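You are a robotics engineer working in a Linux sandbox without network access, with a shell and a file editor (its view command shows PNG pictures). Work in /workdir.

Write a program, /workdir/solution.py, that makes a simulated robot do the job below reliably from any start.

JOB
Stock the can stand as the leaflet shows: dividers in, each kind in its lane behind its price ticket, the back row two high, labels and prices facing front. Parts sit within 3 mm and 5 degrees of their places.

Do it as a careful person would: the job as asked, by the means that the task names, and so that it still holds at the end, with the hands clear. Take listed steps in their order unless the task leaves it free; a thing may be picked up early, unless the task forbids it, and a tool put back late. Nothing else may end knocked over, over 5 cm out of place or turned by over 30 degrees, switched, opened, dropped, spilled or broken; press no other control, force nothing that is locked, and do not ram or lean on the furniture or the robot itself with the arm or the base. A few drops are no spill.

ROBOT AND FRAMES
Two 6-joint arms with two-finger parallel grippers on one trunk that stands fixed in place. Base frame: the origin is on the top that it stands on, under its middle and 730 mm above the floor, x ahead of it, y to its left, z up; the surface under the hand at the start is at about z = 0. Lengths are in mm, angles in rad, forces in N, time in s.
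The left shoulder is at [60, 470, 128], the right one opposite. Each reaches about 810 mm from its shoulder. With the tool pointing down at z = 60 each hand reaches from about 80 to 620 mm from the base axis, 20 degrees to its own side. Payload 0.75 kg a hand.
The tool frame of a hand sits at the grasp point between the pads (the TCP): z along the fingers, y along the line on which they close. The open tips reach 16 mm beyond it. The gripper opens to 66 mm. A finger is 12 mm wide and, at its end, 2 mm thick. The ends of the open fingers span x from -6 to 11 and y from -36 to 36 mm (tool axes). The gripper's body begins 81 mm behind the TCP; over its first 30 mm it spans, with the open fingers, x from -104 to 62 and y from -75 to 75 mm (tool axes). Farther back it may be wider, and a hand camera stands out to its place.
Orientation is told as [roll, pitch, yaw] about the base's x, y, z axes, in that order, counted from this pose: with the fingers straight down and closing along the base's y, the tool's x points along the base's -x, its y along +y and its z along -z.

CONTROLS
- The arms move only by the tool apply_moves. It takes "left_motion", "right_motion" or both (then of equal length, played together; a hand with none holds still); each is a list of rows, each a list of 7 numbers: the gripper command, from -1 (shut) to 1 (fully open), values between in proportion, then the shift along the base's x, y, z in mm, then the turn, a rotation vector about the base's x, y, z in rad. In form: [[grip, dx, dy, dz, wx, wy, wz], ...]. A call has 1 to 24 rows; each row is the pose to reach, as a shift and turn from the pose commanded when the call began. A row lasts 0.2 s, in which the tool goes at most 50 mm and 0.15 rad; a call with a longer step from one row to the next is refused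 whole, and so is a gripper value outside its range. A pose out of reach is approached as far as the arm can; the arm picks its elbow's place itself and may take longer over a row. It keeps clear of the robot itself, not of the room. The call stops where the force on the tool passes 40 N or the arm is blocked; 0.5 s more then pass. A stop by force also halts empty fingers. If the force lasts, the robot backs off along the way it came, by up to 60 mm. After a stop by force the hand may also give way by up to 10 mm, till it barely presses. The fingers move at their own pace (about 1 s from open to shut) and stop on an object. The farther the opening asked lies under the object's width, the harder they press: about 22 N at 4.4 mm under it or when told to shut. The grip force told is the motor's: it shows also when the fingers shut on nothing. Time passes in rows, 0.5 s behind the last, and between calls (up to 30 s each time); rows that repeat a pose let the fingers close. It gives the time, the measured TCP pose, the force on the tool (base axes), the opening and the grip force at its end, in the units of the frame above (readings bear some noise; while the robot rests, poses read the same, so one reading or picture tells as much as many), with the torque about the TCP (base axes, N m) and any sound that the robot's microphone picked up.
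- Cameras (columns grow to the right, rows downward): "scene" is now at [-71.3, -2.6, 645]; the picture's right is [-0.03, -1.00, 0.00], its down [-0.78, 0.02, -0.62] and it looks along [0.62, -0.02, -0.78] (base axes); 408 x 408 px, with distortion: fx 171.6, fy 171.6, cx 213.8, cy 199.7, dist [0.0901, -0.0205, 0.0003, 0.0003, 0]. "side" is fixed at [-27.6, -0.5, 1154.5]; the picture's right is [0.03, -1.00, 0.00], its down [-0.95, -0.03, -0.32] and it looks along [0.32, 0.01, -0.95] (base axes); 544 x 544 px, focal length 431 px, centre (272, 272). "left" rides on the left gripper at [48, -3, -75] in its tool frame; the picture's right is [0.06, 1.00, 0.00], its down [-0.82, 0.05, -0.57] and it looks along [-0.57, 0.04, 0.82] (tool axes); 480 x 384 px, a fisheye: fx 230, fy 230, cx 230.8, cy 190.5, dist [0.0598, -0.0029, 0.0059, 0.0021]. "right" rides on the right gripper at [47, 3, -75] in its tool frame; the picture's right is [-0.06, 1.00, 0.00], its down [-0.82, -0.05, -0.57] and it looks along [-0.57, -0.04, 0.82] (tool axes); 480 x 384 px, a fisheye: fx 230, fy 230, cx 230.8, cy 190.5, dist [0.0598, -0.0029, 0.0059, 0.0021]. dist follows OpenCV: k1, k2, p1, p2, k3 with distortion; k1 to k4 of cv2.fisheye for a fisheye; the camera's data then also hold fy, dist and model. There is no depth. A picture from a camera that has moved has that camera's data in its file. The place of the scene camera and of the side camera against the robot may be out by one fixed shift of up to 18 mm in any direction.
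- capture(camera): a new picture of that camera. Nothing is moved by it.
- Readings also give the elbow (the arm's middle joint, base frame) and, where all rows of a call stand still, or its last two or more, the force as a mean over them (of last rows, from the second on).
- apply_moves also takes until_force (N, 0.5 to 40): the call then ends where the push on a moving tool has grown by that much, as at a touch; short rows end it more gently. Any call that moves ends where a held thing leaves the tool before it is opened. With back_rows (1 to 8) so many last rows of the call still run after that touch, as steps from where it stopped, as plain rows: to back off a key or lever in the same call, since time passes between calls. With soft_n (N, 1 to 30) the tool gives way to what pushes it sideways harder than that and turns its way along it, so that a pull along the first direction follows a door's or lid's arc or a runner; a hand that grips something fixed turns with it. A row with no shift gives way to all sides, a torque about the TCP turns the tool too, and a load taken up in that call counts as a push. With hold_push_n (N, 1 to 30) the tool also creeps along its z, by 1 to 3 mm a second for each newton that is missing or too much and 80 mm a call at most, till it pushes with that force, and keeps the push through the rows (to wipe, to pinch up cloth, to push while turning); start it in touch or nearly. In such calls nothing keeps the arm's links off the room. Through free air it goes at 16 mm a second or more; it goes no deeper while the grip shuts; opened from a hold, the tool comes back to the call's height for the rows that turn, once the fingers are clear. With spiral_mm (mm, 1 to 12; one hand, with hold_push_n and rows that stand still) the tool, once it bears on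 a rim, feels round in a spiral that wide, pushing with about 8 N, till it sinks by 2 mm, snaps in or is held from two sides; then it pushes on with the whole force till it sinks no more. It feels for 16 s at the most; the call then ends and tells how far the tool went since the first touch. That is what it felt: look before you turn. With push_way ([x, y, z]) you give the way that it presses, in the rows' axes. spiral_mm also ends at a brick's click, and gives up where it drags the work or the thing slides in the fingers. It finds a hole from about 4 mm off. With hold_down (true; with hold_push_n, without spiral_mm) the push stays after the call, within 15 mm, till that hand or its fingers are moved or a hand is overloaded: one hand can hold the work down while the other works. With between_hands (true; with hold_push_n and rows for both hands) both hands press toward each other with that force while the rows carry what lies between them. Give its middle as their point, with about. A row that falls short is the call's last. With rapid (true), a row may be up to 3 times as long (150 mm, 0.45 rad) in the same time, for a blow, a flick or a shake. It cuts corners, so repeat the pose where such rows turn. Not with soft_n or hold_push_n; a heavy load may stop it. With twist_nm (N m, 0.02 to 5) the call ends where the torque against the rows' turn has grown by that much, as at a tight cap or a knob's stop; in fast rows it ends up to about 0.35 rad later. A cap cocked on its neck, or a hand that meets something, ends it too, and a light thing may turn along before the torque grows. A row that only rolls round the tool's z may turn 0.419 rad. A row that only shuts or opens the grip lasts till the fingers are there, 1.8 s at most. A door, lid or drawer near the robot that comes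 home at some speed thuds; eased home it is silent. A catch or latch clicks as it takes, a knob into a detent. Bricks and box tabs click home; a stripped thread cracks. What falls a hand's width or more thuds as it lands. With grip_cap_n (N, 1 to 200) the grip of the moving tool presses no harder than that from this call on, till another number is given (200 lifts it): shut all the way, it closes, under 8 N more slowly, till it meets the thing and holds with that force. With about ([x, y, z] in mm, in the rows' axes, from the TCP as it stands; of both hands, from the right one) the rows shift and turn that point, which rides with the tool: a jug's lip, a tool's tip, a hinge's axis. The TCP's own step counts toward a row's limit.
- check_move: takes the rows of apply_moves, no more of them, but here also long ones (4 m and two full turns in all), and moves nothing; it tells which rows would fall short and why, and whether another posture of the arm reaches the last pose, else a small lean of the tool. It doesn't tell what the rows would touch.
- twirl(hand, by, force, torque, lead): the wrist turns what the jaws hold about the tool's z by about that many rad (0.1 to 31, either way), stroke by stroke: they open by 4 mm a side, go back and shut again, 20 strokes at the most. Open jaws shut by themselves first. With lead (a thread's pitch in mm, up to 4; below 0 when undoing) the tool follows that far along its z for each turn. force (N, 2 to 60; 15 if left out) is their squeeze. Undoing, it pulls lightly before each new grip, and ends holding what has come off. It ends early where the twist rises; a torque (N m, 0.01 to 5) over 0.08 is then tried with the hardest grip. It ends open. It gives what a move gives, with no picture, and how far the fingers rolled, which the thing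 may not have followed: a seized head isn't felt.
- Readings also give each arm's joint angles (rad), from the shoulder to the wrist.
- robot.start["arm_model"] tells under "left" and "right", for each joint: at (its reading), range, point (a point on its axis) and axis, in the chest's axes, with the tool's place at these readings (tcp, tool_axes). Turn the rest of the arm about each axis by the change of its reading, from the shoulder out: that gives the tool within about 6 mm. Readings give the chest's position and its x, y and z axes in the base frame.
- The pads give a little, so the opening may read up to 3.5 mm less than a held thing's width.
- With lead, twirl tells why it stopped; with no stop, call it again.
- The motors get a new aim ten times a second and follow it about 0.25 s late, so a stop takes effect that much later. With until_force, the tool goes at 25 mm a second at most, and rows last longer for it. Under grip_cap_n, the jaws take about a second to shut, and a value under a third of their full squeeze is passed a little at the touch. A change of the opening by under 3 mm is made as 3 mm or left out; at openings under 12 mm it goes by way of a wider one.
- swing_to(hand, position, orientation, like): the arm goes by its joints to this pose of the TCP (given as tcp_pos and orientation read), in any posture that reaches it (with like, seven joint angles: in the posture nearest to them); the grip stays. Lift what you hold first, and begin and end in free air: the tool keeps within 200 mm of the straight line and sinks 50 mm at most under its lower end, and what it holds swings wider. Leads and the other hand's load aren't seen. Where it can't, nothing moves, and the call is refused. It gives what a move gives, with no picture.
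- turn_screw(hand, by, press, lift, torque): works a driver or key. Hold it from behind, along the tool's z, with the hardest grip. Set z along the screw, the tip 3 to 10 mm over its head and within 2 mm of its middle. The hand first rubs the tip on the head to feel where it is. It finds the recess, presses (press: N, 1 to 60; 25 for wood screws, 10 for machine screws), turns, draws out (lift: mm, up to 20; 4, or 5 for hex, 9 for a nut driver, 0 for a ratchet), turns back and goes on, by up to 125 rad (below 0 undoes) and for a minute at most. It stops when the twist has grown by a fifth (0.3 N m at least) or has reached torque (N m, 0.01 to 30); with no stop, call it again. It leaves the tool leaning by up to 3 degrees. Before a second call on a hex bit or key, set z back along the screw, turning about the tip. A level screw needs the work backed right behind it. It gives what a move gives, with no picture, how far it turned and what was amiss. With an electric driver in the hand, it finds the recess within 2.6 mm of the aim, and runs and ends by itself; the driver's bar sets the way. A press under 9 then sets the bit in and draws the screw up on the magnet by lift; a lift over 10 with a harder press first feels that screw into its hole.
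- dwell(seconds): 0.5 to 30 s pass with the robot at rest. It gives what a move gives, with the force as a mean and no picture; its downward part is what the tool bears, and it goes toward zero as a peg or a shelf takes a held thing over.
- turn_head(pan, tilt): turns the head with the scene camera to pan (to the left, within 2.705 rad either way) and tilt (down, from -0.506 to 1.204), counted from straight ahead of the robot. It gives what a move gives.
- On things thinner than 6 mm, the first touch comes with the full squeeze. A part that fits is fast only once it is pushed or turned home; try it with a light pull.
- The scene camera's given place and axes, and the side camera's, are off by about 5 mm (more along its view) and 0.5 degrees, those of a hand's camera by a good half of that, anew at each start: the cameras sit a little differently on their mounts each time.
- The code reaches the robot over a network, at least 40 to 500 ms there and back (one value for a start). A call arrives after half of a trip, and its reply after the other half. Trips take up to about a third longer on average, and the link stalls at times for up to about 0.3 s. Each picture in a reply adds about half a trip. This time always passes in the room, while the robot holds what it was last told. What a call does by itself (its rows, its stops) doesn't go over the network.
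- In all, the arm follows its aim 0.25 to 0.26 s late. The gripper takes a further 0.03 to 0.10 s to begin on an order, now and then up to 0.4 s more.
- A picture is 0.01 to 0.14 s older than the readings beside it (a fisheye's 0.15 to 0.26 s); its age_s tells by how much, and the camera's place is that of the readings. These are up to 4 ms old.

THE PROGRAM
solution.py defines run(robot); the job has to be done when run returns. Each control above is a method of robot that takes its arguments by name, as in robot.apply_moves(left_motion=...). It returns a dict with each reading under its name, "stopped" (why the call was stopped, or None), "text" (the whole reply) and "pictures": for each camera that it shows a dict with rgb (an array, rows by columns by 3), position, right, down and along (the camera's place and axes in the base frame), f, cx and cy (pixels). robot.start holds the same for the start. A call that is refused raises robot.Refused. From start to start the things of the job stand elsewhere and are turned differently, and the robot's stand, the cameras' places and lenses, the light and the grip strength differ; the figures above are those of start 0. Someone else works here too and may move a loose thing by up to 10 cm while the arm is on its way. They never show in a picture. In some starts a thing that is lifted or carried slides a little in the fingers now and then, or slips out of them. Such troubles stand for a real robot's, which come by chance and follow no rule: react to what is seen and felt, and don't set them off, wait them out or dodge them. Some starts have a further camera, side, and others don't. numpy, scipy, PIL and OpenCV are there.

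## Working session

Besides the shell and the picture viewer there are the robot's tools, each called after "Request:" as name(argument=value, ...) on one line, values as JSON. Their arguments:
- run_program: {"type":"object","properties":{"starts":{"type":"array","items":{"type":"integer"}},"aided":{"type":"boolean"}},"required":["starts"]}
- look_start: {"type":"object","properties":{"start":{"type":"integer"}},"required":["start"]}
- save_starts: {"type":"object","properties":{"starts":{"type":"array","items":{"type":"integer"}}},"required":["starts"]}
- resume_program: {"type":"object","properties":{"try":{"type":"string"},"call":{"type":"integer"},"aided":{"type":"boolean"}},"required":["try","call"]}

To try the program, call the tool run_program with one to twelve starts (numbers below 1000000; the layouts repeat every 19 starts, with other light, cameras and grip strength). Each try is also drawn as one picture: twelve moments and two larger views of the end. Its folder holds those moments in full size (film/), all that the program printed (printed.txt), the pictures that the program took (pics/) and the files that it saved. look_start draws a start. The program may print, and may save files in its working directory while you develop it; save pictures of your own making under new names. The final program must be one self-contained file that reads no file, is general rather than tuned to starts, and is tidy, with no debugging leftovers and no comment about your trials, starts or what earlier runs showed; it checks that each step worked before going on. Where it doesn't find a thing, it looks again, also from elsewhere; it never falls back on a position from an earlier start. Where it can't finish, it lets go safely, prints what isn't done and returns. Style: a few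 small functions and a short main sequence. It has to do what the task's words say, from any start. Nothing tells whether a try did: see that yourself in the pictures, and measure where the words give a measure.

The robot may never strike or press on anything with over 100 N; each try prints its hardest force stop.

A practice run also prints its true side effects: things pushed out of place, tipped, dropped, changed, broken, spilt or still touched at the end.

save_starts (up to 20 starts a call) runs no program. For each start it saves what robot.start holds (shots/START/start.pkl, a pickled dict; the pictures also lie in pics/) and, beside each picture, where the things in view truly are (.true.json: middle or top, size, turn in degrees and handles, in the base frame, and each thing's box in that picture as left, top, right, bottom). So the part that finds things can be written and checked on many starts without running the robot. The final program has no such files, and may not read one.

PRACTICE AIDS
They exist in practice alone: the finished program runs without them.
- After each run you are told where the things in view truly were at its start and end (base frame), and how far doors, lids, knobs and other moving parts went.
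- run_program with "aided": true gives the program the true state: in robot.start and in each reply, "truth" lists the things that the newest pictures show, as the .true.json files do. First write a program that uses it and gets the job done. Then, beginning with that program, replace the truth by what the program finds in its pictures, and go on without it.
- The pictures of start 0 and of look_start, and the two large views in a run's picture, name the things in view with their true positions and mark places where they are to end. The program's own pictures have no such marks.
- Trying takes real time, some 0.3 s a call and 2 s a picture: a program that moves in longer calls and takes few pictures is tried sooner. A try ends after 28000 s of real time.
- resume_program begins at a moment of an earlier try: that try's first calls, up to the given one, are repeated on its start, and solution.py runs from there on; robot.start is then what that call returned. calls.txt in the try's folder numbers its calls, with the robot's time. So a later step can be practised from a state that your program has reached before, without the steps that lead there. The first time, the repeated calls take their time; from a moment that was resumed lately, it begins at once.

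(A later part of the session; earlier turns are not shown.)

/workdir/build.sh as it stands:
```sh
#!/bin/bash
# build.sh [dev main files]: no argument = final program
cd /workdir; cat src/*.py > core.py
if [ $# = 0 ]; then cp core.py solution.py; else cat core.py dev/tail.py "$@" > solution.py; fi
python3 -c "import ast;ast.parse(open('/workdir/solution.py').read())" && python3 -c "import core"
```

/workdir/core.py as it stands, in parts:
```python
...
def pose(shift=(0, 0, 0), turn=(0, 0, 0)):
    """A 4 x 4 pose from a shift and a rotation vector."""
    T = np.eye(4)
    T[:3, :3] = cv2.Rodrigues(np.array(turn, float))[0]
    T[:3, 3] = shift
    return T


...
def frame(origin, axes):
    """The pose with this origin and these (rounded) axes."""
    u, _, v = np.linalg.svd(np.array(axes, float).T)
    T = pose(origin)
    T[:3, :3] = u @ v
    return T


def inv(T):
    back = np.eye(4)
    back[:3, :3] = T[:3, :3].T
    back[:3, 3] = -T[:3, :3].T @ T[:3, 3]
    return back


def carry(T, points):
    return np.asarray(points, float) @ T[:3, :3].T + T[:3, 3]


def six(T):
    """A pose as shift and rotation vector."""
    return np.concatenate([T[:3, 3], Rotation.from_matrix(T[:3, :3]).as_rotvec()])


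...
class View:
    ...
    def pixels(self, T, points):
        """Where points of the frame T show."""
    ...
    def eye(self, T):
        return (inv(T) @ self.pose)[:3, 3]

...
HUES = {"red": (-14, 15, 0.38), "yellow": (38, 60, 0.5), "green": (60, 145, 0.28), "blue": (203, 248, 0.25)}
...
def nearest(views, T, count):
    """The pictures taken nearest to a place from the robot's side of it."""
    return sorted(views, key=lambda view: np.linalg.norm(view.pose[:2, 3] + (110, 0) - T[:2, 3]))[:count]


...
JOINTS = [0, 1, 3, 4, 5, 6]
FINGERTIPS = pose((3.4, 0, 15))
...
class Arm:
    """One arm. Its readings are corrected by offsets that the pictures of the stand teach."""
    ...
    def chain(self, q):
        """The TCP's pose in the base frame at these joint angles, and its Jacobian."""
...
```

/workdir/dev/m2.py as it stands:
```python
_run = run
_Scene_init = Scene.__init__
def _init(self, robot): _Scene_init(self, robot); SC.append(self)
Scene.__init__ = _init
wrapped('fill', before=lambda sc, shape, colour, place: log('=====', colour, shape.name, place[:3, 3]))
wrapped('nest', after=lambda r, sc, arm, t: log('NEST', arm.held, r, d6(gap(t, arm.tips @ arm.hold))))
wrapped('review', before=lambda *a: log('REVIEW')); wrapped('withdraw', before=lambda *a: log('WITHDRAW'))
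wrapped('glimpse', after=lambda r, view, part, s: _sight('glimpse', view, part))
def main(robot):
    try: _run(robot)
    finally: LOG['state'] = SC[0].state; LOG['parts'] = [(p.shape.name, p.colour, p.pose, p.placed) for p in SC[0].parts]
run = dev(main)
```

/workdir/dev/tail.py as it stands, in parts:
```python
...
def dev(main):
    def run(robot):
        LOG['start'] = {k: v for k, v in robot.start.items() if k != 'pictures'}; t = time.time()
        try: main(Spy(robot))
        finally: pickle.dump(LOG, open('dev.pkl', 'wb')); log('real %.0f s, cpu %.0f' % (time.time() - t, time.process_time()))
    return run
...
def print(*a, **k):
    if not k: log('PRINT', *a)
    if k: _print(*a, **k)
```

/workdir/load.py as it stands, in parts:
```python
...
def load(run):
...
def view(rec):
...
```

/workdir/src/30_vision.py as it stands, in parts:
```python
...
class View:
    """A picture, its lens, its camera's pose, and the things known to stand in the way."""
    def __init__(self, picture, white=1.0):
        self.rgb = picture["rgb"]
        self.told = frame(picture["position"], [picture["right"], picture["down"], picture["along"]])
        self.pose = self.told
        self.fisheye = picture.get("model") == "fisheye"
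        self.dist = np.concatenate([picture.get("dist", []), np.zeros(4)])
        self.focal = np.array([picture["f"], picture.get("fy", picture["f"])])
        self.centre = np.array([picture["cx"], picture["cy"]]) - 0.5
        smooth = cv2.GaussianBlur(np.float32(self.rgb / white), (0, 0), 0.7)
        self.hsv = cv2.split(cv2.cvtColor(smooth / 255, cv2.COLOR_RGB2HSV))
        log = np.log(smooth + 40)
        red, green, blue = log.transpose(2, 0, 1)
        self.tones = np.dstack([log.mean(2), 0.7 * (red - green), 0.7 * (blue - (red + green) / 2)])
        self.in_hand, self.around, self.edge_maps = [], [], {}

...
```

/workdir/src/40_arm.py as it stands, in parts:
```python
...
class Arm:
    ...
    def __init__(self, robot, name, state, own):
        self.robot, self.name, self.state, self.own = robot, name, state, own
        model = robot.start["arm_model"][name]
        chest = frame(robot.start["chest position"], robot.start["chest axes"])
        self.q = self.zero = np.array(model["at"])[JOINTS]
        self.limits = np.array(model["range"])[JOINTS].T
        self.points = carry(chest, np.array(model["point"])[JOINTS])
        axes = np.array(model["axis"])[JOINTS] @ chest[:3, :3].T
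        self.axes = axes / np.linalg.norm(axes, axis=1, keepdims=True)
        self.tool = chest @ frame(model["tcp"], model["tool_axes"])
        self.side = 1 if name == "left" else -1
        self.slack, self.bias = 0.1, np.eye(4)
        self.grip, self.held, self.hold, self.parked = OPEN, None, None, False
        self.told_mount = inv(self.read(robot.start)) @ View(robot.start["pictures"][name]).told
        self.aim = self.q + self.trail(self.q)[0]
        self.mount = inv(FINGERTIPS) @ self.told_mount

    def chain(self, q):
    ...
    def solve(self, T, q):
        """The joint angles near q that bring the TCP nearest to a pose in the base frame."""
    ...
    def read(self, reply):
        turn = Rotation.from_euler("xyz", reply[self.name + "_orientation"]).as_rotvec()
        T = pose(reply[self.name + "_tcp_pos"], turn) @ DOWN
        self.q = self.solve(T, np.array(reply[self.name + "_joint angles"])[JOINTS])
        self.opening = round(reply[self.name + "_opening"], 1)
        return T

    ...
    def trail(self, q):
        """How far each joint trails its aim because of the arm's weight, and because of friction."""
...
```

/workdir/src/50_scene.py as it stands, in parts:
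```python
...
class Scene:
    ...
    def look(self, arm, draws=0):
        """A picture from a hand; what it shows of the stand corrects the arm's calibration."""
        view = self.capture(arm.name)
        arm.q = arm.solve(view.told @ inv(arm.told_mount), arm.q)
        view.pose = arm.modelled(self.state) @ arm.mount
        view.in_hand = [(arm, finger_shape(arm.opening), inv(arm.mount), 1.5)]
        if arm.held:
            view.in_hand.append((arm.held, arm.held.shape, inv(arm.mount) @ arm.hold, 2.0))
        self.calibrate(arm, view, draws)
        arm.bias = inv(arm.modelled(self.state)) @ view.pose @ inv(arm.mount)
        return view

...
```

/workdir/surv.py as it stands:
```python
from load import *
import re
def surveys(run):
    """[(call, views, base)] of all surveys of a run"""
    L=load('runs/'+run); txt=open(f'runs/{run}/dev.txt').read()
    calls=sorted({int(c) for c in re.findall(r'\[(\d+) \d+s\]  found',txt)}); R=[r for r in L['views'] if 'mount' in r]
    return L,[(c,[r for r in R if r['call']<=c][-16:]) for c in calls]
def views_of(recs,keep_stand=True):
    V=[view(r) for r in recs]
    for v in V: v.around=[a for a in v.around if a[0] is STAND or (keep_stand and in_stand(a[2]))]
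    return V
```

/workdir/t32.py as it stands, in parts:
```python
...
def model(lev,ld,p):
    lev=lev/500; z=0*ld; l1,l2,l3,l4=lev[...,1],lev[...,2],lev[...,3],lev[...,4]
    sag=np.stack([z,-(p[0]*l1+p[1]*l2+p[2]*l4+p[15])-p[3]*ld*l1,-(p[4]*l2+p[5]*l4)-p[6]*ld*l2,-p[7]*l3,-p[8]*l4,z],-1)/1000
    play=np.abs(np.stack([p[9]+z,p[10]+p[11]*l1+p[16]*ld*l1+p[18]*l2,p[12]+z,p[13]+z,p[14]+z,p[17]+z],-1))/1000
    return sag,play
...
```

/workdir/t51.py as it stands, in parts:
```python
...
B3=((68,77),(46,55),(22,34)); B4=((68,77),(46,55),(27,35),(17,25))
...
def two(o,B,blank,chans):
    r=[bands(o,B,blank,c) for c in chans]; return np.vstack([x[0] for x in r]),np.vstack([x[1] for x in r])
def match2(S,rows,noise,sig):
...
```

```bash
cd /workdir && cat > t74.py <<'E'
import pickle,sys,numpy as np,glob
from core import *
np.set_printoptions(precision=2,suppress=True,linewidth=170)
for d in ['runs/027_start16','runs/027_start14']:
    L=pickle.load(open(d+'/dev.pkl','rb'))
    mv={m['call']:m for m in L['moves']}
    for name in 'left',:
        a=Arm.__new__(Arm); st=L['start']; model=st['arm_model'][name]; chest=frame(st['chest position'],st['chest axes'])
        a.zero=np.array(model['at'])[JOINTS]; a.points=carry(chest,np.array(model['point'])[JOINTS]); ax=np.array(model['axis'])[JOINTS]@chest[:3,:3].T
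        a.axes=ax/np.linalg.norm(ax,axis=1,keepdims=True); a.tool=chest@frame(model['tcp'],model['tool_axes'])
        n=0
        for v in L['views']:
            if v['cam']==name and 'q' in v and v['call']-1 in mv and mv[v['call']-1]['arm']==name:
                m=mv[v['call']-1]
                A=a.chain(m['q'])[0]@FINGERTIPS; B=a.chain(v['q'])[0]@FINGERTIPS
                s=six(inv(A)@B); n+=1
                if n%5==0 and n<90: print(v['call'],'q',m['q'],'jump',s[:3],'dq',(v['q']-m['q'])*1000,'held',int(m['held']))
    print()
print(L['views'][5]['pic'])
E
python3 t74.py
```

```text
26 q [ 0.99  0.14  1.43 -0.05  1.54  0.96] jump [-0.08 -0.3   0.1 ] dq [ 0.01  0.12  0.16  0.48 -1.49 -0.92] held 0
36 q [ 0.98 -0.53  2.11 -0.05  1.54  0.95] jump [ 0.24 -0.57  0.02] dq [ 1.28  1.27 -0.74  1.21 -0.27  1.28] held 0
73 q [ 1.16  0.67  0.93 -0.52  1.32  1.2 ] jump [-0.07 -0.29  0.45] dq [-0.36 -0.16  1.73 -0.19 -3.63  0.06] held 1
134 q [ 1.13  0.14  1.87 -0.62  1.01  1.5 ] jump [-0.09 -0.69  0.28] dq [ 0.04  1.46 -1.09 -0.65 -1.88 -0.46] held 1
189 q [ 1.1   0.04  1.83 -0.25  1.17  1.27] jump [-0.2  -0.42  0.12] dq [ 0.02  1.77 -2.   -0.2   0.58  0.02] held 0
219 q [ 1.11  0.51  1.13 -0.24  1.38  1.11] jump [-0.19 -0.31  0.1 ] dq [-0.72  1.38 -2.39  1.68  0.65 -0.63] held 0
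368 q [ 1.29  0.44  1.43 -0.1   1.07  0.23] jump [-0.48  0.93  0.12] dq [-2.71  1.65 -3.04  2.17  2.13 -5.37] held 1
434 q [ 0.94  0.45  1.11 -0.13  1.08  0.16] jump [-0.48  0.59  0.75] dq [-1.87  2.99 -3.69  2.09  0.63 -3.07] held 1
482 q [ 0.29 -0.19  2.31  0.67  0.8  -1.51] jump [-0.46  1.23  0.6 ] dq [ 1.23  5.69 -6.07 -3.54  0.75  3.42] held 1
548 q [ 0.72 -0.6   2.51 -0.34  0.97  0.88] jump [-0.16 -0.44  0.21] dq [-0.25  1.41 -0.36  0.91 -2.02 -0.72] held 0
570 q [ 1.35  0.14  1.5  -0.4   1.21  0.96] jump [-0.52 -0.09  0.42] dq [-1.76  0.79 -0.69  1.68 -2.11 -3.75] held 0
617 q [ 1.31  0.44  1.4  -0.14  1.13  0.55] jump [-0.51  0.07  0.45] dq [-1.73  2.46 -3.18  2.78  1.25 -2.97] held 1
703 q [ 0.21  0.1   1.83  0.12  1.15 -1.55] jump [-0.47  1.73  0.12] dq [ 1.78  5.83 -7.9  -1.75  2.58  2.29] held 1
721 q [ 1.25  0.19  1.85  0.04  0.47 -0.16] jump [-0.42  0.93  1.08] dq [-2.2   4.67 -5.49  2.62  2.91 -4.66] held 0
743 q [ 0.94  0.38  1.18 -0.16  0.96  0.16] jump [-0.31  0.49  0.79] dq [-2.02  3.68 -5.17  3.67  2.81 -4.46] held 1
790 q [ 0.94  0.4   1.14 -0.15  1.01  0.15] jump [-0.56  0.37  0.69] dq [-1.93  3.52 -5.19  3.81  1.8  -4.73] held 1

26 q [ 0.91  0.    1.62 -0.03  1.53  0.91] jump [ 0.01 -0.23 -0.12] dq [ 0.06 -0.79  0.53  0.6  -1.63  1.03] held 0
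36 q [ 0.79 -0.67  2.18 -0.03  1.63  0.79] jump [-0.16 -0.34 -0.2 ] dq [-1.22  0.62 -1.    1.55 -0.55 -1.08] held 0
72 q [ 1.1   0.48  1.21 -0.52  1.24  1.21] jump [0.04 0.05 0.05] dq [-0.35 -1.52  2.74  0.37 -2.96  0.51] held 1
127 q [ 1.11  0.02  2.2  -1.15  0.9   1.92] jump [0.84 0.26 0.89] dq [-1.22  2.1   1.58 -1.52 -2.44  1.76] held 1
151 q [ 0.94  0.19  1.73 -0.37  1.07  1.16] jump [ 0.4  -0.11  0.04] dq [ 0.95 -1.32  2.82 -0.97 -3.05  1.18] held 0
337 q [ 0.57 -0.59  2.43 -0.03  1.31 -0.26] jump [ 0.5   0.93 -0.07] dq [-7.03 -1.15  0.28  0.8   0.51 -6.6 ] held 0
361 q [ 1.23  0.16  1.71 -0.03  1.28  0.18] jump [ 0.82  0.91 -0.33] dq [-2.44 -3.83  3.97  1.05 -0.94 -3.3 ] held 0
420 q [ 0.84  0.42  1.34 -0.05  1.04  0.07] jump [0.44 0.94 0.12] dq [-3.25 -0.87  1.94  4.51 -0.49 -4.6 ] held 1
466 q [ 1.09  0.56  1.   -0.03  1.08  0.02] jump [0.7  1.23 0.11] dq [-3.14 -2.49  5.5   3.62 -2.92 -3.47] held 1
516 q [ 0.33 -0.61  2.5  -0.09  1.1   0.37] jump [ 0.13 -0.22  0.06] dq [-0.46 -0.28  0.42  1.71 -0.48 -1.13] held 1
534 q [ 1.35  0.27  1.32 -0.38  1.29  0.97] jump [-0.04  0.49  0.21] dq [-1.22 -2.21  3.85  0.64 -3.45 -0.42] held 0
574 q [ 0.3   0.11  1.57 -0.03  1.46  0.29] jump [-0.25 -0.09  0.04] dq [-0.8   0.68 -0.81  1.49 -0.18 -0.25] held 0
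603 q [ 0.82  0.49  1.2   0.31  0.95 -0.63] jump [ 0.93  0.81 -0.08] dq [-3.54  0.15  1.21  5.67  1.57 -6.05] held 0
625 q [ 1.3  -0.03  1.71 -0.38  1.19  0.95] jump [0.12 0.72 0.35] dq [-1.92 -2.52  4.27  0.86 -3.8  -0.6 ] held 0
756 q [ 1.21  0.39  1.46 -0.02  1.3   0.68] jump [ 0.22  0.43 -0.25] dq [-0.98 -2.83  3.53  1.2  -2.36 -1.21] held 1
777 q [ 0.91  0.02  1.7  -0.03  1.44  0.91] jump [ 0.02 -0.13 -0.25] dq [-0.3  -0.23 -0.57  0.96  0.19  0.31] held 0
787 q [ 0.79 -0.66  2.29 -0.03  1.53  0.79] jump [-0.07  0.15 -0.27] dq [-2.44 -1.39 -0.22  1.15  0.14 -1.72] held 0

{'position': array([ 248.5, -192.5,  274.1]), 'right': array([-0.52,  0.86,  0.01]), 'down': array([0.66, 0.39, 0.64]), 'along': array([ 0.55,  0.34, -0.76]), 'f': 230.0, 'cx': 230.8, 'cy': 190.5, 'fy': 230.0, 'dist': array([ 0.06, -0.  ,  0.01,  0.  ]), 'model': 'fisheye', 'age_s': 0.194}
```

```bash
cd /workdir && cat > t75.py <<'E'
import pickle,sys,numpy as np,glob
from core import *
np.set_printoptions(precision=2,suppress=True,linewidth=170)
for d in sorted(glob.glob('runs/027_*')):
    L=pickle.load(open(d+'/dev.pkl','rb'))
    mv={m['call']:m for m in L['moves']}
    for name in 'left','right':
        a=Arm.__new__(Arm); st=L['start']; model=st['arm_model'][name]; chest=frame(st['chest position'],st['chest axes'])
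        a.zero=np.array(model['at'])[JOINTS]; a.points=carry(chest,np.array(model['point'])[JOINTS]); ax=np.array(model['axis'])[JOINTS]@chest[:3,:3].T
        a.axes=ax/np.linalg.norm(ax,axis=1,keepdims=True); a.tool=chest@frame(model['tcp'],model['tool_axes'])
        X=[];Y=[];W=[]
        for v in L['views']:
            if v['cam']==name and 'q' in v and v['call']-1 in mv and mv[v['call']-1]['arm']==name:
                A=a.chain(mv[v['call']-1]['q'])[0]; p=v['pic']
                X.append(np.hstack([A[:3,:3],np.eye(3)])); Y.append(p['position']-A[:3,3])
        X=np.vstack(X);Y=np.concatenate(Y)
        s=np.linalg.lstsq(X,Y,rcond=None)[0]; s0=np.linalg.lstsq(X[:,:3],Y,rcond=None)[0]
        print(d[5:],name,'m',s[:3],'b',s[3:],'res',(Y-X@s).reshape(-1,3).std(0),'res0',(Y-X[:,:3]@s0).reshape(-1,3).std(0))
E
python3 t75.py
```

```text
027_start10 left m [ 47.64  -2.81 -75.32] b [1.03 0.7  0.09] res [0.18 0.15 0.16] res0 [0.22 0.45 0.22]
027_start10 right m [ 47.55   2.8  -75.26] b [ 0.43  0.19 -0.3 ] res [0.15 0.15 0.15] res0 [0.21 0.22 0.16]
027_start11 left m [ 47.55  -2.88 -75.34] b [-1.01 -0.18  0.09] res [0.17 0.18 0.21] res0 [0.21 0.47 0.25]
027_start11 right m [ 47.57   2.82 -75.29] b [-0.43  0.09 -0.29] res [0.16 0.18 0.18] res0 [0.17 0.27 0.19]
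027_start12 left m [ 47.9   -2.9  -75.03] b [-0.74  0.53  0.14] res [0.14 0.19 0.18] res0 [0.31 0.34 0.25]
027_start12 right m [ 47.56   2.85 -75.34] b [-0.17  0.32 -0.31] res [0.17 0.15 0.17] res0 [0.21 0.19 0.17]
027_start13 left m [ 47.61  -2.87 -75.24] b [0.95 0.29 0.15] res [0.16 0.17 0.21] res0 [0.2  0.36 0.26]
027_start13 right m [ 47.57   2.84 -75.32] b [ 0.38 -0.01 -0.3 ] res [0.17 0.16 0.2 ] res0 [0.19 0.23 0.2 ]
027_start14 left m [ 47.6   -2.86 -75.14] b [ 1.27 -0.16  0.26] res [0.17 0.18 0.15] res0 [0.22 0.53 0.28]
027_start14 right m [ 47.59   2.84 -75.32] b [ 0.47 -0.23 -0.37] res [0.15 0.16 0.17] res0 [0.22 0.27 0.17]
027_start15 left m [ 47.58  -2.82 -75.37] b [ 0.58 -1.17  0.09] res [0.16 0.16 0.18] res0 [0.42 0.45 0.27]
027_start15 right m [ 47.56   2.83 -75.25] b [ 0.03 -0.49 -0.31] res [0.16 0.15 0.17] res0 [0.28 0.18 0.17]
027_start16 left m [ 47.56  -2.84 -75.24] b [ 0.53 -1.16  0.15] res [0.15 0.17 0.14] res0 [0.55 0.29 0.23]
027_start16 right m [ 47.61   2.85 -75.28] b [ 0.1  -0.49 -0.35] res [0.18 0.16 0.16] res0 [0.26 0.18 0.17]
027_start17 left m [ 47.54  -2.86 -75.36] b [-0.45  0.89  0.05] res [0.17 0.16 0.16] res0 [0.43 0.26 0.24]
027_start17 right m [ 47.56   2.87 -75.28] b [-0.05  0.39 -0.3 ] res [0.17 0.15 0.17] res0 [0.24 0.17 0.18]
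027_start18 left m [ 47.58  -2.85 -75.32] b [-0.21 -1.06  0.07] res [0.16 0.15 0.16] res0 [0.46 0.25 0.18]
027_start18 right m [ 47.03   2.87 -74.69] b [-0.19 -0.4  -0.43] res [0.16 0.16 0.16] res0 [0.26 0.18 0.18]
027_start9 left m [ 47.58  -2.91 -75.3 ] b [ 0.19 -1.3   0.13] res [0.16 0.16 0.21] res0 [0.55 0.23 0.28]
027_start9 right m [ 47.61   2.86 -75.19] b [-0.17 -0.49 -0.24] res [0.17 0.16 0.14] res0 [0.27 0.18 0.17]
```

```bash
cd /workdir && python3 - <<'E'
import re
p='src/40_arm.py'; s=open(p).read()
s=s.replace('''        self.told_mount = inv(self.read(robot.start)) @ View(robot.start["pictures"][name]).told
        self.aim = self.q + self.trail(self.q)[0]
        self.mount = inv(FINGERTIPS) @ self.told_mount
''','''        self.mount = inv(self.read(robot.start) @ FINGERTIPS) @ View(robot.start["pictures"][name]).pose
        self.aim = self.q + self.trail(self.q)[0]
''')
open(p,'w').write(s)
p='src/50_scene.py'; s=open(p).read()
s=s.replace('''        arm.q = arm.solve(view.told @ inv(arm.told_mount), arm.q)
''','')
open(p,'w').write(s)
p='src/30_vision.py'; s=open(p).read()
s=s.replace('''        self.told = frame(picture["position"], [picture["right"], picture["down"], picture["along"]])
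        self.pose = self.told
''','''        self.pose = frame(picture["position"], [picture["right"], picture["down"], picture["along"]])
''')
open(p,'w').write(s)
E
grep -n "told" src/*.py dev/*.py gath*.py t51.py t53.py mklab2.py surv.py load.py t9.py | head; cat gath.log; cat gath.py gath2.py t51.py mklab2.py t53.py
```

```text
src/20_shapes.py:72:    """A can: its outline depends on where it is seen from, and its label's ends are told by their vivid side."""
runs/015_start0 0; runs/015_start1 0; runs/015_start14 0; runs/015_start7 14; runs/016_start0 0; runs/016_start1 0; runs/016_start10 0; runs/016_start14 2; runs/016_start4 0; runs/016_start7 0; runs/018_start0 101; runs/018_start1 66; runs/018_start10 68; runs/018_start11 75; runs/018_start14 39; runs/018_start3 57; runs/018_start4 81; runs/018_start5 51; runs/018_start6 54; runs/018_start7 66; runs/018_start8 69; runs/018_start9 56; runs/019_start1 11; runs/019_start11 13; runs/019_start4 19; runs/019_start8 18; runs/026_start0 55; runs/026_start1 62; runs/026_start3 44; runs/026_start4 85; runs/026_start5 41; runs/026_start6 91; runs/026_start7 54; runs/026_start8 67; runs/027_start10 23; runs/027_start11 65; runs/027_start12 65; runs/027_start13 19; runs/027_start14 81; runs/027_start15 221; runs/027_start16 65; runs/027_start17 63; runs/027_start18 62; runs/027_start9 67; # gathers can fits with true yaw -> unwrapped colour strips (cans.pkl)
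from load import *
import sys
Z=np.arange(6,83,1.0); out=[]
outward=-np.stack([np.cos(TURNS),np.sin(TURNS),0*TURNS],1)
for run in sorted(sum([glob.glob(f'runs/{r}_*') for r in sys.argv[2:]],[])):
    try: L=load(run)
    except Exception as e: print(run,'skip'); continue
    n=0
    for r in L['views']:
        if 'mount' not in r or not r['truth']: continue
        fs=[f for f in r['fits'] if f['shape']=='CAN']
        if not fs or len(fs)>2: continue
        f=fs[0]
        if f['support']<0.55 or f['amount']<60: continue
        base=base_of(r['state']); c=carry(f['pose'],(0,0,44))
        ts=[t for t in r['truth'] if t['name'] in KINDS and np.linalg.norm(carry(base,t['centre'])-c)<22 and t['tilt']<3]
        if len(ts)!=1: continue
        t=ts[0]; yaw=np.radians(t['yaw']+90)+r['state'][2]
        held=bool(r.get('held'))
        if held and n and out[-1]['held'] and np.linalg.norm(out[-1]['T'][:3,3]-f['pose'][:3,3])<40: continue
        T=f['pose']@flat(0,0,0,yaw-yaw_of(f['pose']))
        out.append(dict(run=run,call=r['call'],colour=KINDS[t['name']],T=T,held=held,rec=r)); n+=1
    print(run,n,end='; ')
for o in out:
    v=view(o['rec']); T=o['T']
    if o['held']: v.in_hand=v.in_hand[:1]
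    else: v.around=[a for a in v.around if not(a[1] is CAN and np.linalg.norm(a[2][:3,3]-T[:3,3])<20)]
    pts=outward*LABEL_RADIUS+Z[:,None,None]*(0,0,1); s=v.eye(T)-pts; d=np.linalg.norm(s,axis=2)
    facing=(s*outward).sum(2)/d; seen=v.shows(T,pts.reshape(-1,3)).reshape(len(Z),-1)
    o['rgb']=sample(v.rgb,v.pixels(T,pts)); o['w']=(seen*np.maximum(facing-0.2,0)*(150/d)**2).astype(np.float32)
    o['rec']={k:x for k,x in o['rec'].items() if k not in('truth','fits')}
pickle.dump(out,open(sys.argv[1],'wb'))
# tone strips of cans: close views (cans.pkl) and survey views -> strips.pkl
from load import *
Z=np.arange(6,83,1.0); outward=-np.stack([np.cos(TURNS),np.sin(TURNS),0*TURNS],1)
def strip(v,T,but=None):
    pts=outward*LABEL_RADIUS+Z[:,None,None]*(0,0,1); s=v.eye(T)-pts; d=np.linalg.norm(s,axis=2)
    facing=(s*outward).sum(2)/d; seen=v.shows(T,pts.reshape(-1,3),but).reshape(len(Z),-1)
    return dict(tones=sample(v.tones,v.pixels(T,pts)).astype(np.float16),seen=seen,facing=facing[40].astype(np.float32),dist=d[40].astype(np.float32))
out=[]
for o in pickle.load(open('cans.pkl','rb')):
    v=view(o['rec']); T=o['T']
    if o['held']: v.in_hand=v.in_hand[:1]
    else: v.around=[a for a in v.around if not(a[1] is CAN and np.linalg.norm(a[2][:3,3]-T[:3,3])<20)]
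    out.append(dict(strip(v,T),run=o['run'],call=o['call'],colour=o['colour'],kind='held' if o['held'] else 'close'))
for run in sorted(glob.glob('runs/018_*')+glob.glob('runs/02[67]_*')+glob.glob('runs/016_*')):
    L=load(run); R=[r for r in L['views'] if 'mount' in r]
    k=next(i for i,r in enumerate(R) if len(r['around'])>5); F=[Part(SH[s],c,P) for s,P,g,c in R[k]['around'] if s in SH and s!='STAND']
    tr={}
    for r in R[:k]:
        for t in r['truth'] or []:
            if t['name'] in KINDS: tr[tuple(t['centre'])]=t
    base=base_of(R[k]['state']); V=[view(r) for r in R[k-16:k]]
    for v in V: v.around+=[(p,p.shape,p.pose,1.0) for p in F]
    for i,p in enumerate(F):
        ts=[t for t in tr.values() if p.shape is CAN and np.linalg.norm(carry(base,t['centre'])-carry(p.pose,(0,0,44)))<22]
        if len(ts)!=1: continue
        T=flat(*p.pose[:3,3],np.radians(ts[0]['yaw']+90)+R[k]['state'][2])
        for v in V:
            s=strip(v,T,p)
            if (s['seen']*(s['facing']>.2)).sum()>800: out.append(dict(s,run=run,call=i,colour=p.colour,kind='survey'))
pickle.dump(out,open('strips.pkl','wb')); print(collections.Counter((o['kind'],o['colour']) for o in out))
from t49 import *
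B3=((68,77),(46,55),(22,34)); B4=((68,77),(46,55),(27,35),(17,25))
insp=set()
for run in {o['run'] for o in D}:
    for l in open(run+'/dev.txt'):
        if ' label ' in l: insp.add((run,int(l[1:].split()[0])))
def two(o,B,blank,chans):
    r=[bands(o,B,blank,c) for c in chans]; return np.vstack([x[0] for x in r]),np.vstack([x[1] for x in r])
def match2(S,rows,noise,sig):
    ink=np.array([np.interp(TURNS,TURNS[::3],list(map(int,row)),period=2*np.pi) for row in rows],np.float32)
    turned=np.array([np.roll(ink,shift,1) for shift in range(-180,180)]); both=seen=known=1e-9
    K=np.exp(-.5*(wrap(TURNS[:,None]-TURNS)/(sig*DEG))**2).astype(np.float32)
    for level,weight in S:
        weight=weight.astype(np.float32); tot=weight@K+1e-6
        level=level-(level*weight)@K/tot; model=turned-((turned*weight).reshape(-1,360)@K).reshape(turned.shape)/tot
        both,seen=both+(weight*level*model).sum((1,2)),seen+(weight*(level**2+noise)).sum(); known=known+(weight*(model**2+0.05)).sum((1,2))
    m=both/np.sqrt(seen*known); k=m.argmax(); far=np.abs((np.arange(360)-k+180)%360-180)>15
    return k-180,m.max(),m[far].max()
if __name__=='__main__':
  for B,blank,chans,sig in [(B3,(60,64),['bright','pale'],20)]:
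    print(len(B),chans,sig); LAB={}
    for c in HUES:
        d=[o for o in D if o['colour']==c]; S=[two(o,B,blank,chans) for o in d]; LAB[c]=rows=build(S); o=c.ljust(7)
        G=collections.defaultdict(list)
        for s,x in zip(S,d):
            if x['kind']=='survey': G[x['run'],x['call']].append(s)
        for name,I in ('insp',[[s] for s,x in zip(S,d) if x['kind']=='close' and (x['run'],x['call']) in insp]),('held',[[s] for s,x in zip(S,d) if x['kind']=='held']),('surv',G.values()):
            E=np.array([match2(s,rows,.0004,sig) for s in I]); bad=abs(E[:,0])>6
            o+=' | %s bad %d (%.2f) p95 %.0f min %.2f p50 %.2f'%(name,bad.sum(),max(E[bad,1],default=0),np.percentile(abs(E[:,0]),95),*np.percentile(E[~bad,1],(0,50)))
        print('  ',o)
    pickle.dump(LAB,open('lab_%d_%s.pkl'%(len(B),'_'.join(chans)),'wb'))
import pickle
LAB=pickle.load(open('lab_3_bright_pale.pkl','rb'))
s='''

# ---------------------------------------------------------------- reading which way a can's label faces

# Each label once around the can in steps of 3 degrees, its front in the middle:
# the brightness of its three bands (brand, name, picture), then their paleness.
LABELS = {
'''
for c,rows in LAB.items(): s+=f'    "{c}": (\n'+''.join(f'        "{r}",\n' for r in rows)+'    ),\n'
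open('src/36_inks.py','w').write(s+'}\n')
from load import *
R=collections.defaultdict(list)
for o in pickle.load(open('cans.pkl','rb'))[::2]:
    v=view(o['rec']); T=o['T']
    if o['held']: v.in_hand=v.in_hand[:1]
    else: v.around=[a for a in v.around if not(a[1] is CAN and np.linalg.norm(a[2][:3,3]-T[:3,3])<20)]
    p=Part(CAN,o['colour'],T); t=label_turn([v],p,T@flat(0,0,0,-4*DEG))/DEG; m=label_turn.match
    t2=label_turn([v],p,T@flat(0,0,0,-60*DEG))/DEG
    R[o['colour'],o['held']].append((t-4,m,t2-60,label_turn.match))
for k,E in sorted(R.items()):
    E=np.array(E); ok=E[:,1]>.56; print(k,len(E),'read',ok.sum(),'err mean %.1f sd %.1f max %.0f'%(E[ok,0].mean(),E[ok,0].std(),abs(E[ok,0]).max()),'| far: right',(abs(E[:,2])<4).sum(),'unread',(E[:,3]<=.56).sum(),'wrong',((abs(E[:,2])>=4)&(E[:,3]>.56)).sum())
```

```bash
cd /workdir && cat > t76.py <<'E'
import pickle,glob,numpy as np,collections
K={'herring can','pineapple can','tomato paste can','baked beans can'}
for d in sorted(glob.glob('runs/027_*'))[:6]:
    L=pickle.load(open(d+'/dev.pkl','rb')); tr={}
    for r in L['views'][:26]:
        for t in r['truth'] or []:
            if t['name'] in K: tr[tuple(t['centre'])]=t
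    print(d,sorted(int((t['yaw']+90+180)%360-180) for t in tr.values()))
E
python3 t76.py; grep -h " label " runs/027_*/dev.txt | awk '{print $6}' | sort -n | awk '{a[NR]=$1} END{for(p=0;p<=20;p++) printf "%s ", a[int(1+p/100*NR)]; print NR}'; cat gath.log | tail -1 | cut -c1500-; ps aux | grep -c "gath\|t51"
```

```text
runs/027_start10 [-45, -44, -43, -17, -6, -5, 6, 38, 40]
runs/027_start11 [-65, -65, -42, -26, -15, -14, -4, 18, 42]
runs/027_start12 [-53, -52, -37, -13, -11, -1, 0, 31, 47]
runs/027_start13 [-56, -44, -44, -29, -18, -5, 7, 28, 39]
runs/027_start14 [-53, -52, -50, -23, -13, -13, -2, 30, 34]
runs/027_start15 [-44, -43, -42, -17, -7, -3, 9, 40, 41]
0.20 0.20 0.20 0.21 0.29 0.31 0.32 0.33 0.34 0.35 0.35 0.36 0.36 0.38 0.39 0.42 0.46 0.49 0.51 0.54 0.56 832

3
```

```bash
cd /workdir && cat slips.py; grep -H "left the tool\|is not in the .* hand" runs/0{16,18,19,2}*/dev.txt 2>/dev/null | grep -E "PRINT|TEXT" | cut -c1-170 | awk -F: '{print}' | head -50; cat gath.log | tail -5 | cut -c1-300 | tail -4
```

```text
from load import *
import re
for run in sorted(glob.glob('runs/01[6-9]_*')+glob.glob('runs/02[3-9]_*')+glob.glob('runs/0[3-9]*')):
    try: lines=open(run+'/dev.txt').read().split('\n')
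    except: continue
    takes=0; ev=[]
    for i,l in enumerate(lines):
        if l.endswith('TAKE'): takes+=1; t0=i
        if 'PLAN' in l: what=' '.join(l.split()[3:6]); 
        if 'left the tool' in l:
            put=any(x.endswith('PUT') for x in lines[t0:i]); nxt=next((x for x in lines[i:] if 'glide' in x),'')
            ev.append('%s#%d %s %s r%s'%(l[1:].split()[0],takes,what,'carry' if put else 'lift',re.search(r'row (\d+)',l)[1]))
    if ev or takes>12: print(run[5:],takes,ev)
runs/016_start1/dev.txt:[117 262s] TEXT ['stopped in row 5 (left hand): the held thing left the tool; the commanded pose is now the measured one']
runs/016_start1/dev.txt:[117 262s] PRINT the left arm was stopped: stopped in row 5 (left hand): the held thing left the tool; the commanded pose is now the measured one
runs/016_start1/dev.txt:[117 262s] PRINT the left arm was stopped: stopped in row 5 (left hand): the held thing left the tool; the commanded pose is now the measured one
runs/016_start14/dev.txt:[505 924s] TEXT ['stopped in row 4 (left hand): the held thing left the tool; the commanded pose is now the measured one']
runs/016_start14/dev.txt:[505 924s] PRINT the left arm was stopped: stopped in row 4 (left hand): the held thing left the tool; the commanded pose is now the measured one
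runs/016_start14/dev.txt:[505 924s] PRINT the left arm was stopped: stopped in row 4 (left hand): the held thing left the tool; the commanded pose is now the measured one
runs/018_start0/dev.txt:[330 653s] TEXT ['stopped in row 6 (left hand): the held thing left the tool; the commanded pose is now the measured one']
runs/018_start10/dev.txt:[279 519s] TEXT ['stopped in row 5 (left hand): the held thing left the tool; the commanded pose is now the measured one']
runs/018_start3/dev.txt:[158 320s] TEXT ['stopped in row 5 (left hand): the held thing left the tool; the commanded pose is now the measured one']
runs/018_start7/dev.txt:[664 1164s] TEXT ['stopped in row 5 (left hand): the held thing left the tool; the commanded pose is now the measured one']
runs/018_start9/dev.txt:[398 728s] TEXT ['stopped in row 4 (left hand): the held thing left the tool; the commanded pose is now the measured one']
runs/018_start9/dev.txt:[456 814s] PRINT the red can is not in the left hand
runs/019_start1/dev.txt:[204 491s] TEXT ['heard: thud', 'stopped in row 7 (right hand): the held thing left the tool; the commanded pose is now the measured one']
runs/026_start0/dev.txt:[126 292s] TEXT ['stopped in row 6 (left hand): the held thing left the tool; the commanded pose is now the measured one']
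runs/026_start0/dev.txt:[126 292s] PRINT the white divider is not in the left hand
runs/026_start0/dev.txt:[434 970s] TEXT ['stopped in row 6 (left hand): the held thing left the tool; the commanded pose is now the measured one']
runs/026_start0/dev.txt:[434 970s] PRINT the blue can is not in the left hand
runs/026_start0/dev.txt:[928 1871s] TEXT ['stopped in row 6 (right hand): the held thing left the tool; the commanded pose is now the measured one']
runs/026_start0/dev.txt:[928 1871s] PRINT the green can is not in the right hand
runs/026_start5/dev.txt:[163 384s] TEXT ['stopped in row 7 (right hand): the held thing left the tool; the commanded pose is now the measured one']
runs/026_start5/dev.txt:[163 384s] PRINT the white divider is not in the right hand
runs/026_start5/dev.txt:[389 932s] TEXT ['stopped in row 6 (right hand): the held thing left the tool; the commanded pose is now the measured one']
runs/026_start5/dev.txt:[389 932s] PRINT the yellow can is not in the right hand
runs/026_start7/dev.txt:[642 1320s] TEXT ['stopped in row 5 (right hand): the held thing left the tool; the commanded pose is now the measured one']
runs/026_start7/dev.txt:[642 1320s] PRINT the red can is not in the right hand
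runs/027_start11/dev.txt:[452 1015s] TEXT ['stopped in row 6 (left hand): the held thing left the tool; the commanded pose is now the measured one']
runs/027_start11/dev.txt:[452 1015s] PRINT the red can is not in the left hand
runs/015_start0 0; runs/015_start1 0; runs/015_start14 0; runs/015_start7 14; runs/016_start0 0; runs/016_start1 0; runs/016_start10 0; runs/016_start14 2; runs/016_start4 0; runs/016_start7 0; runs/018_start0 101; runs/018_start1 66; runs/018_start10 68; runs/018_start11 75; runs/018_start14 39; ru
```

```bash
cd /workdir && python3 slips.py; cat surv.py; tail -c 600 gath.log
```

```text
016_start1 3 ['117#3 white divider left lift r5', '117#3 white divider left lift r5', '117#3 white divider left lift r5', '117#3 white divider left lift r5']
016_start14 15 ['505#15 blue can left carry r4', '505#15 blue can left carry r4', '505#15 blue can left carry r4', '505#15 blue can left carry r4']
018_start0 38 ['330#10 blue can left lift r6']
018_start1 31 []
018_start10 30 ['279#8 blue can left lift r5']
018_start11 36 []
018_start14 23 []
018_start3 28 ['158#4 white divider left lift r5']
018_start4 34 []
018_start5 33 []
018_start6 27 []
018_start7 27 ['664#22 blue can left lift r5']
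018_start8 34 []
018_start9 25 ['398#12 red can left carry r4']
019_start1 4 ['204#4 yellow can right lift r7']
026_start0 29 ['126#3 white divider left lift r6', '434#14 blue can left carry r6', '928#29 green can right carry r6']
026_start1 35 []
026_start3 25 []
026_start4 30 []
026_start5 55 ['163#4 white divider right lift r7', '389#11 yellow can right lift r6']
026_start6 31 []
026_start7 22 ['642#22 red can right carry r5']
026_start8 36 []
027_start10 17 []
027_start11 24 ['452#15 red can left lift r6']
027_start12 23 []
027_start13 15 []
027_start14 28 []
027_start15 55 []
027_start16 25 []
027_start17 22 []
027_start18 24 []
027_start9 23 []
from load import *
import re
def surveys(run):
    """[(call, views, base)] of all surveys of a run"""
    L=load('runs/'+run); txt=open(f'runs/{run}/dev.txt').read()
    calls=sorted({int(c) for c in re.findall(r'\[(\d+) \d+s\]  found',txt)}); R=[r for r in L['views'] if 'mount' in r]
    return L,[(c,[r for r in R if r['call']<=c][-16:]) for c in calls]
def views_of(recs,keep_stand=True):
    V=[view(r) for r in recs]
    for v in V: v.around=[a for a in v.around if a[0] is STAND or (keep_stand and in_stand(a[2]))]
    return V
rt14 39; runs/018_start3 57; runs/018_start4 81; runs/018_start5 51; runs/018_start6 54; runs/018_start7 66; runs/018_start8 69; runs/018_start9 56; runs/019_start1 11; runs/019_start11 13; runs/019_start4 19; runs/019_start8 18; runs/026_start0 55; runs/026_start1 62; runs/026_start3 44; runs/026_start4 85; runs/026_start5 41; runs/026_start6 91; runs/026_start7 54; runs/026_start8 67; runs/027_start10 23; runs/027_start11 65; runs/027_start12 65; runs/027_start13 19; runs/027_start14 81; runs/027_start15 221; runs/027_start16 65; runs/027_start17 63; runs/027_start18 62; runs/027_start9 67; 
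```

```bash
cd /workdir && cat > t72.py <<'E'
from surv import *
ims=[]
for run,call,P in ('026_start7',642,(-84,74,27)),('026_start0',434,(64,203,50)),('026_start0',930,(150,-185,27)):
    L=load('runs/'+run); R=[r for r in L['views'] if 'mount' in r and r['call']>call][:16]
    V=views_of(R); row=[]
    for v in nearest(V,pose(P),4):
        u=v.pixels(np.eye(4),np.array([P],float))[0]; im=cv2.getRectSubPix(v.rgb[...,::-1].copy(),(140,140),tuple(map(float,u)))
        row.append(cv2.resize(im[::-1,::-1],None,fx=2,fy=2,interpolation=cv2.INTER_CUBIC))
    ims.append(np.hstack(row)); print(run,[r['call'] for r in R][::5],[ (t['name'],t['centre'],t['yaw'],t['tilt']) for t in {tuple(t['centre']):t for r in R for t in r['truth'] or [] if t['tilt']>20}.values()])
cv2.imwrite('v/a.png',np.vstack(ims))
E
python3 t72.py
```

```text
026_start7 [647, 657, 669, 679] [('tomato paste can', [212.0, -6.0, 27.0], -124.0, 90)]
026_start0 [439, 449, 460, 470] [('herring can', [360.0, 173.0, 50.0], 174.0, 90)]
026_start0 [933, 943, 955, 965] [('herring can', [360.0, 173.0, 50.0], 174.0, 90)]
```

View /workdir/v/a.png

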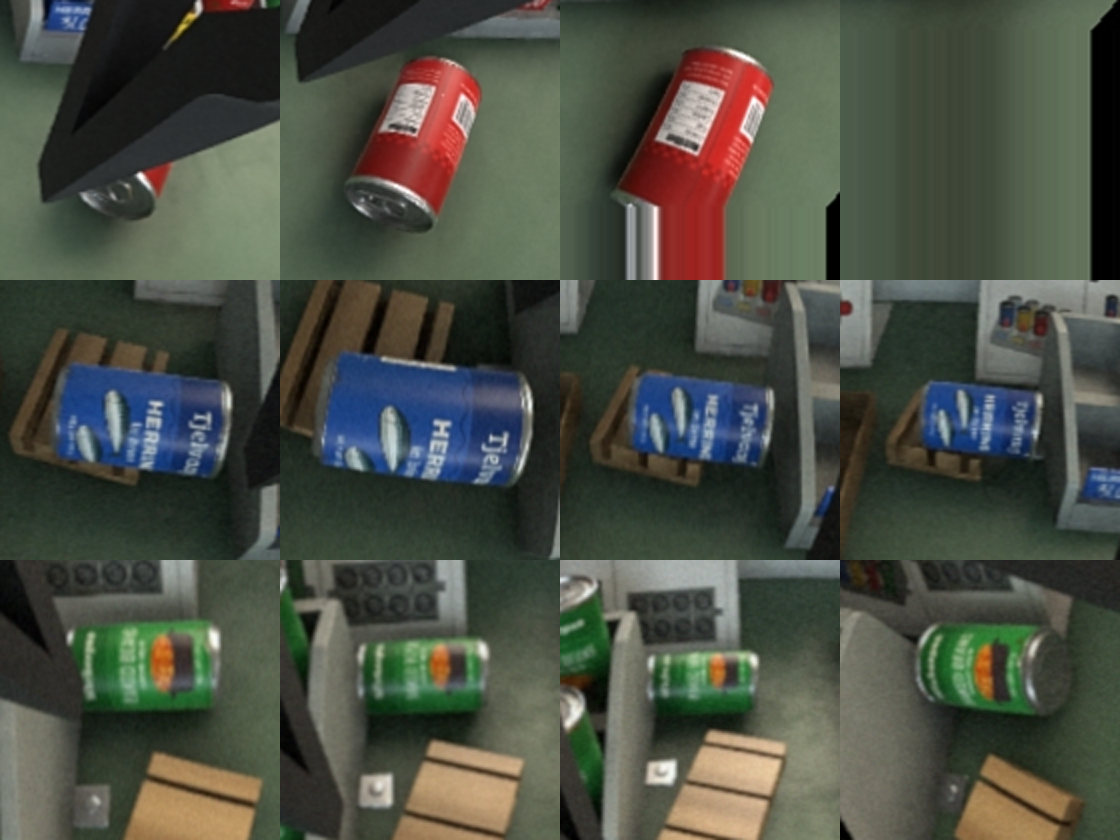

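```bash
cd /workdir && for i in $(seq 1 55); do pgrep -f "gath|t51" >/dev/null || break; sleep 10; done; tail -n 6 gath.log | cut -c1-400 | tail -5; pgrep -af "gath|t51"; cat t49.py
```

```text
3 ['bright', 'pale'] 20
   red     | insp bad 4 (0.49) p95 1 min 0.47 p50 0.85 | held bad 34 (1.00) p95 180 min 0.57 p50 0.87 | surv bad 0 (0.00) p95 2 min 0.64 p50 0.73
   yellow  | insp bad 6 (0.56) p95 1 min 0.33 p50 0.67 | held bad 1 (0.64) p95 1 min 0.50 p50 0.78 | surv bad 1 (0.24) p95 2 min 0.23 p50 0.57
   green   | insp bad 0 (0.00) p95 1 min 0.62 p50 0.87 | held bad 14 (1.00) p95 180 min 0.80 p50 0.87 | surv bad 4 (0.31) p95 18 min 0.24 p50 0.66
   blue    | insp bad 2 (0.52) p95 1 min 0.44 p50 0.86 | held bad 24 (1.00) p95 180 min 0.66 p50 0.86 | surv bad 0 (0.00) p95 2 min 0.53 p50 0.79
from load import *
D=pickle.load(open('strips.pkl','rb'))
def bands(o,B,blank,chan):
    x=o['tones'].astype(np.float32); w=np.maximum(o['facing']-.2,0)*(150/o['dist'])**2
    ref=x[blank[0]-6:blank[1]-5].mean(0); cr=np.hypot(ref[:,1],ref[:,2])
    pale=1-np.hypot(x[...,1],x[...,2])/(cr+.05); br=x[...,0]-ref[:,0]
    dist=np.linalg.norm(x-ref,axis=2)
    y={'bright':br,'pale':pale,'both':pale+np.abs(br),'dist':dist,'rel':dist/(cr+.1)}[chan]
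    l=np.array([y[a-6:b-5].mean(0) for a,b in B]); s=np.array([o['seen'][a-6]&o['seen'][b-6] for a,b in B])
    return l,s*w*(o['seen'][blank[0]-6]&o['seen'][blank[1]-6])
def build(S):
    l=np.array([s[0] for s in S]); w=np.array([s[1] for s in S])**2
    m=(l*w).sum(0)/(w.sum(0)+1e-6)
    for _ in range(3):
        ww=w/(1+((l-m)/0.1)**2); m=(l*ww).sum(0)/(ww.sum(0)+1e-7)
    blank=np.median(m[:,np.r_[75:115,245:272]],1,keepdims=True); m=np.where(w.sum(0)>2e-3,m-blank,0)
    m=(m+np.roll(m,1,1)*.7+np.roll(m,-1,1)*.7)[:,::3]/2.4
    lo,hi=m.min(),m.max(); u=(hi-lo)/9; z=round(-lo/u)
    return [''.join(str(int(np.clip(round(x/u)+z,0,9))) for x in row) for row in m]
def match(S,rows,noise):
    ink=np.array([np.interp(TURNS,TURNS[::3],list(map(int,row)),period=2*np.pi) for row in rows])
    turned=np.array([np.roll(ink,shift,1) for shift in range(-180,180)]); both=seen=known=1e-9
    for level,weight in S:
        share=weight/(weight.sum(1,keepdims=True)+1e-9); level=level-(level*share).sum(1,keepdims=True)
        model=turned-(turned*share).sum(2,keepdims=True)
        both,seen=both+(weight*level*model).sum((1,2)),seen+(weight*(level**2+noise)).sum(); known=known+(weight*(model**2+0.05)).sum((1,2))
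    m=both/np.sqrt(seen*known); k=m.argmax(); far=np.abs((np.arange(360)-k+180)%360-180)>15
    return k-180,m.max(),m[far].max()
if __name__=='__main__':
  B3=((68,77),(46,55),(22,34)); B4=((68,77),(46,55),(26,34),(16,24))
  for B,blank,chan in (B3,(60,64),'bright'),(B4,(60,64),'pale'),(B4,(60,64),'both'),(B4,(60,64),'dist'),(B4,(62,66),'dist'),(B3,(60,64),'dist'):
    print(len(B),blank,chan)
    for c in HUES:
        d=[o for o in D if o['colour']==c]; S=[bands(o,B,blank,chan) for o in d]; rows=build(S); o=c.ljust(7)
        E=np.array([match([s],rows,.0004) for s,x in zip(S,d) if x['kind']=='close'])
        o+=' close n%d bad %d p50 %.0f p95 %.0f max %d match p5 %.2f p50 %.2f rival p95 %.2f'%(len(E),(abs(E[:,0])>6).sum(),*np.percentile(abs(E[:,0]),(50,95,100)),*np.percentile(E[:,1],(5,50)),np.percentile(E[:,2],95))
        G=collections.defaultdict(list)
        for s,x in zip(S,d):
            if x['kind']=='survey': G[x['run'],x['call']].append(s)
        E=np.array([match(g,rows,.0004) for g in G.values()]); o+=' | survey n%d bad %d p90 %.0f match p5 %.2f'%(len(E),(abs(E[:,0])>8).sum(),np.percentile(abs(E[:,0]),90),np.percentile(E[:,1],5))
        print('  ',o)
```

```bash
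cd /workdir && python3 mklab2.py && ./build.sh dev/m2.py && cat > t77.py <<'E'
from t51 import *
LAB=pickle.load(open('lab_3_bright_pale.pkl','rb'))
def flip(o):
    p=dict(o); p['tones']=o['tones'][::-1,::-1]; p['seen']=o['seen'][::-1,::-1]; p['facing']=o['facing'][::-1]; p['dist']=o['dist'][::-1]; return p
for c in HUES:
    d=[o for o in D if o['colour']==c and o['kind']!='held']
    prof=[];E=[]
    for o in d:
        w=o['seen'].all(0)*np.maximum(o['facing']-.3,0)
        if w.sum()<20: continue
        t=o['tones'].astype(np.float32)[:,w>0]; prof.append(np.median(t[...,0],1)-np.median(t[...,0]))
        if len(prof)%3==0:
            a=match2([two(o,B3,(60,64),['bright','pale'])],LAB[c],.0004,20); b=match2([two(flip(o),B3,(60,64),['bright','pale'])],LAB[c],.0004,20)
            E.append((a[1],b[1]))
    prof=np.array(prof);E=np.array(E); dark=np.median(prof[:,62:76],1)-np.median(prof[:,1:15],1)
    print(c,len(prof),'profile',(np.median(prof,0)[::4]*100).round().astype(int),'dark pct',(100*np.percentile(dark,(0,5,50,95,100))).round())
    print('   match diff pct',(100*np.percentile(E[:,0]-E[:,1],(0,5,20,50))).round(),'flipped max %.2f'%E[:,1].max())
E
python3 t77.py & python3 t53.py; wait
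```

```text
red 94 profile [-2 -7 -6 -3  0  2  2  0  2  4  8 26 10 -2 -6 -8  7  4 -5 -2] dark pct [-37. -14.   3.  37.  42.]
   match diff pct [15. 25. 32. 34.] flipped max 0.58
yellow 150 profile [-12 -23 -20 -16  -9  -2   2   4   4   2   1  -3   1   9   5   1  -1  -5   5  13] dark pct [-25. -12.  22.  42.  55.]
   match diff pct [-25. -16.   4.  26.] flipped max 0.67
green 42 profile [ -9 -11 -18 -26 -19  -9   4   6   6  14  25  31  18  -1  -5  -9  16  33  -5   5] dark pct [-17.  -6.  23.  44.  47.]
   match diff pct [ 5. 19. 35. 41.] flipped max 0.44
blue 148 profile [-17 -17 -17  -9  -5  -2   8   7   4  10  14  20  16   6   0  -7   0   1   0   4] dark pct [-19.  -8.  18.  71. 101.]
   match diff pct [-19.  -0.  10.  22.] flipped max 0.79
('blue', False) 173 read 165 err mean -0.1 sd 0.7 max 2 | far: right 155 unread 18 wrong 0
('blue', True) 154 read 142 err mean 0.0 sd 0.6 max 2 | far: right 140 unread 14 wrong 0
('green', False) 70 read 68 err mean 0.1 sd 0.7 max 2 | far: right 62 unread 8 wrong 0
('green', True) 82 read 74 err mean 0.1 sd 0.5 max 1 | far: right 74 unread 8 wrong 0
('red', False) 140 read 128 err mean -0.1 sd 0.7 max 2 | far: right 127 unread 13 wrong 0
('red', True) 112 read 97 err mean -0.1 sd 0.6 max 1 | far: right 94 unread 18 wrong 0
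('yellow', False) 173 read 122 err mean -0.3 sd 0.6 max 2 | far: right 71 unread 102 wrong 0
('yellow', True) 141 read 141 err mean -0.2 sd 0.5 max 2 | far: right 132 unread 9 wrong 0
```

```bash
cd /workdir && cat > t78.py <<'E'
from load import *
D=pickle.load(open('cans.pkl','rb')); rows=[]
for c in HUES:
    d=[o for o in D if o['colour']==c and o['held']]+[o for o in D if o['colour']==c and not o['held']]
    w=np.array([o['w']**2 for o in d])[...,None]; x=np.array([o['rgb']/np.percentile(o['rgb'][o['w']>0].max(1),70) if (o['w']>0).sum()>50 else 0*o['rgb'] for o in d],np.float32)
    m=(x*w).sum(0)/(w.sum(0)+1e-9); rows.append(cv2.resize(np.uint8(np.clip(m[::-1,:,::-1]*200,0,255)),(720,230)))
d=[o for o in D if o['colour']=='yellow' and not o['held']][::22][:16]
S=[cv2.resize(np.uint8(o['rgb']*(o['w']>0)[...,None])[::-1,:,::-1],(300,115)) for o in d]
S+=[0*S[0]]*(16-len(S))
cv2.imwrite('v/a.png',np.hstack([np.vstack(rows),np.vstack(S[:8]),np.vstack(S[8:])]))
E
python3 t78.py
```

```text
(no output)
```

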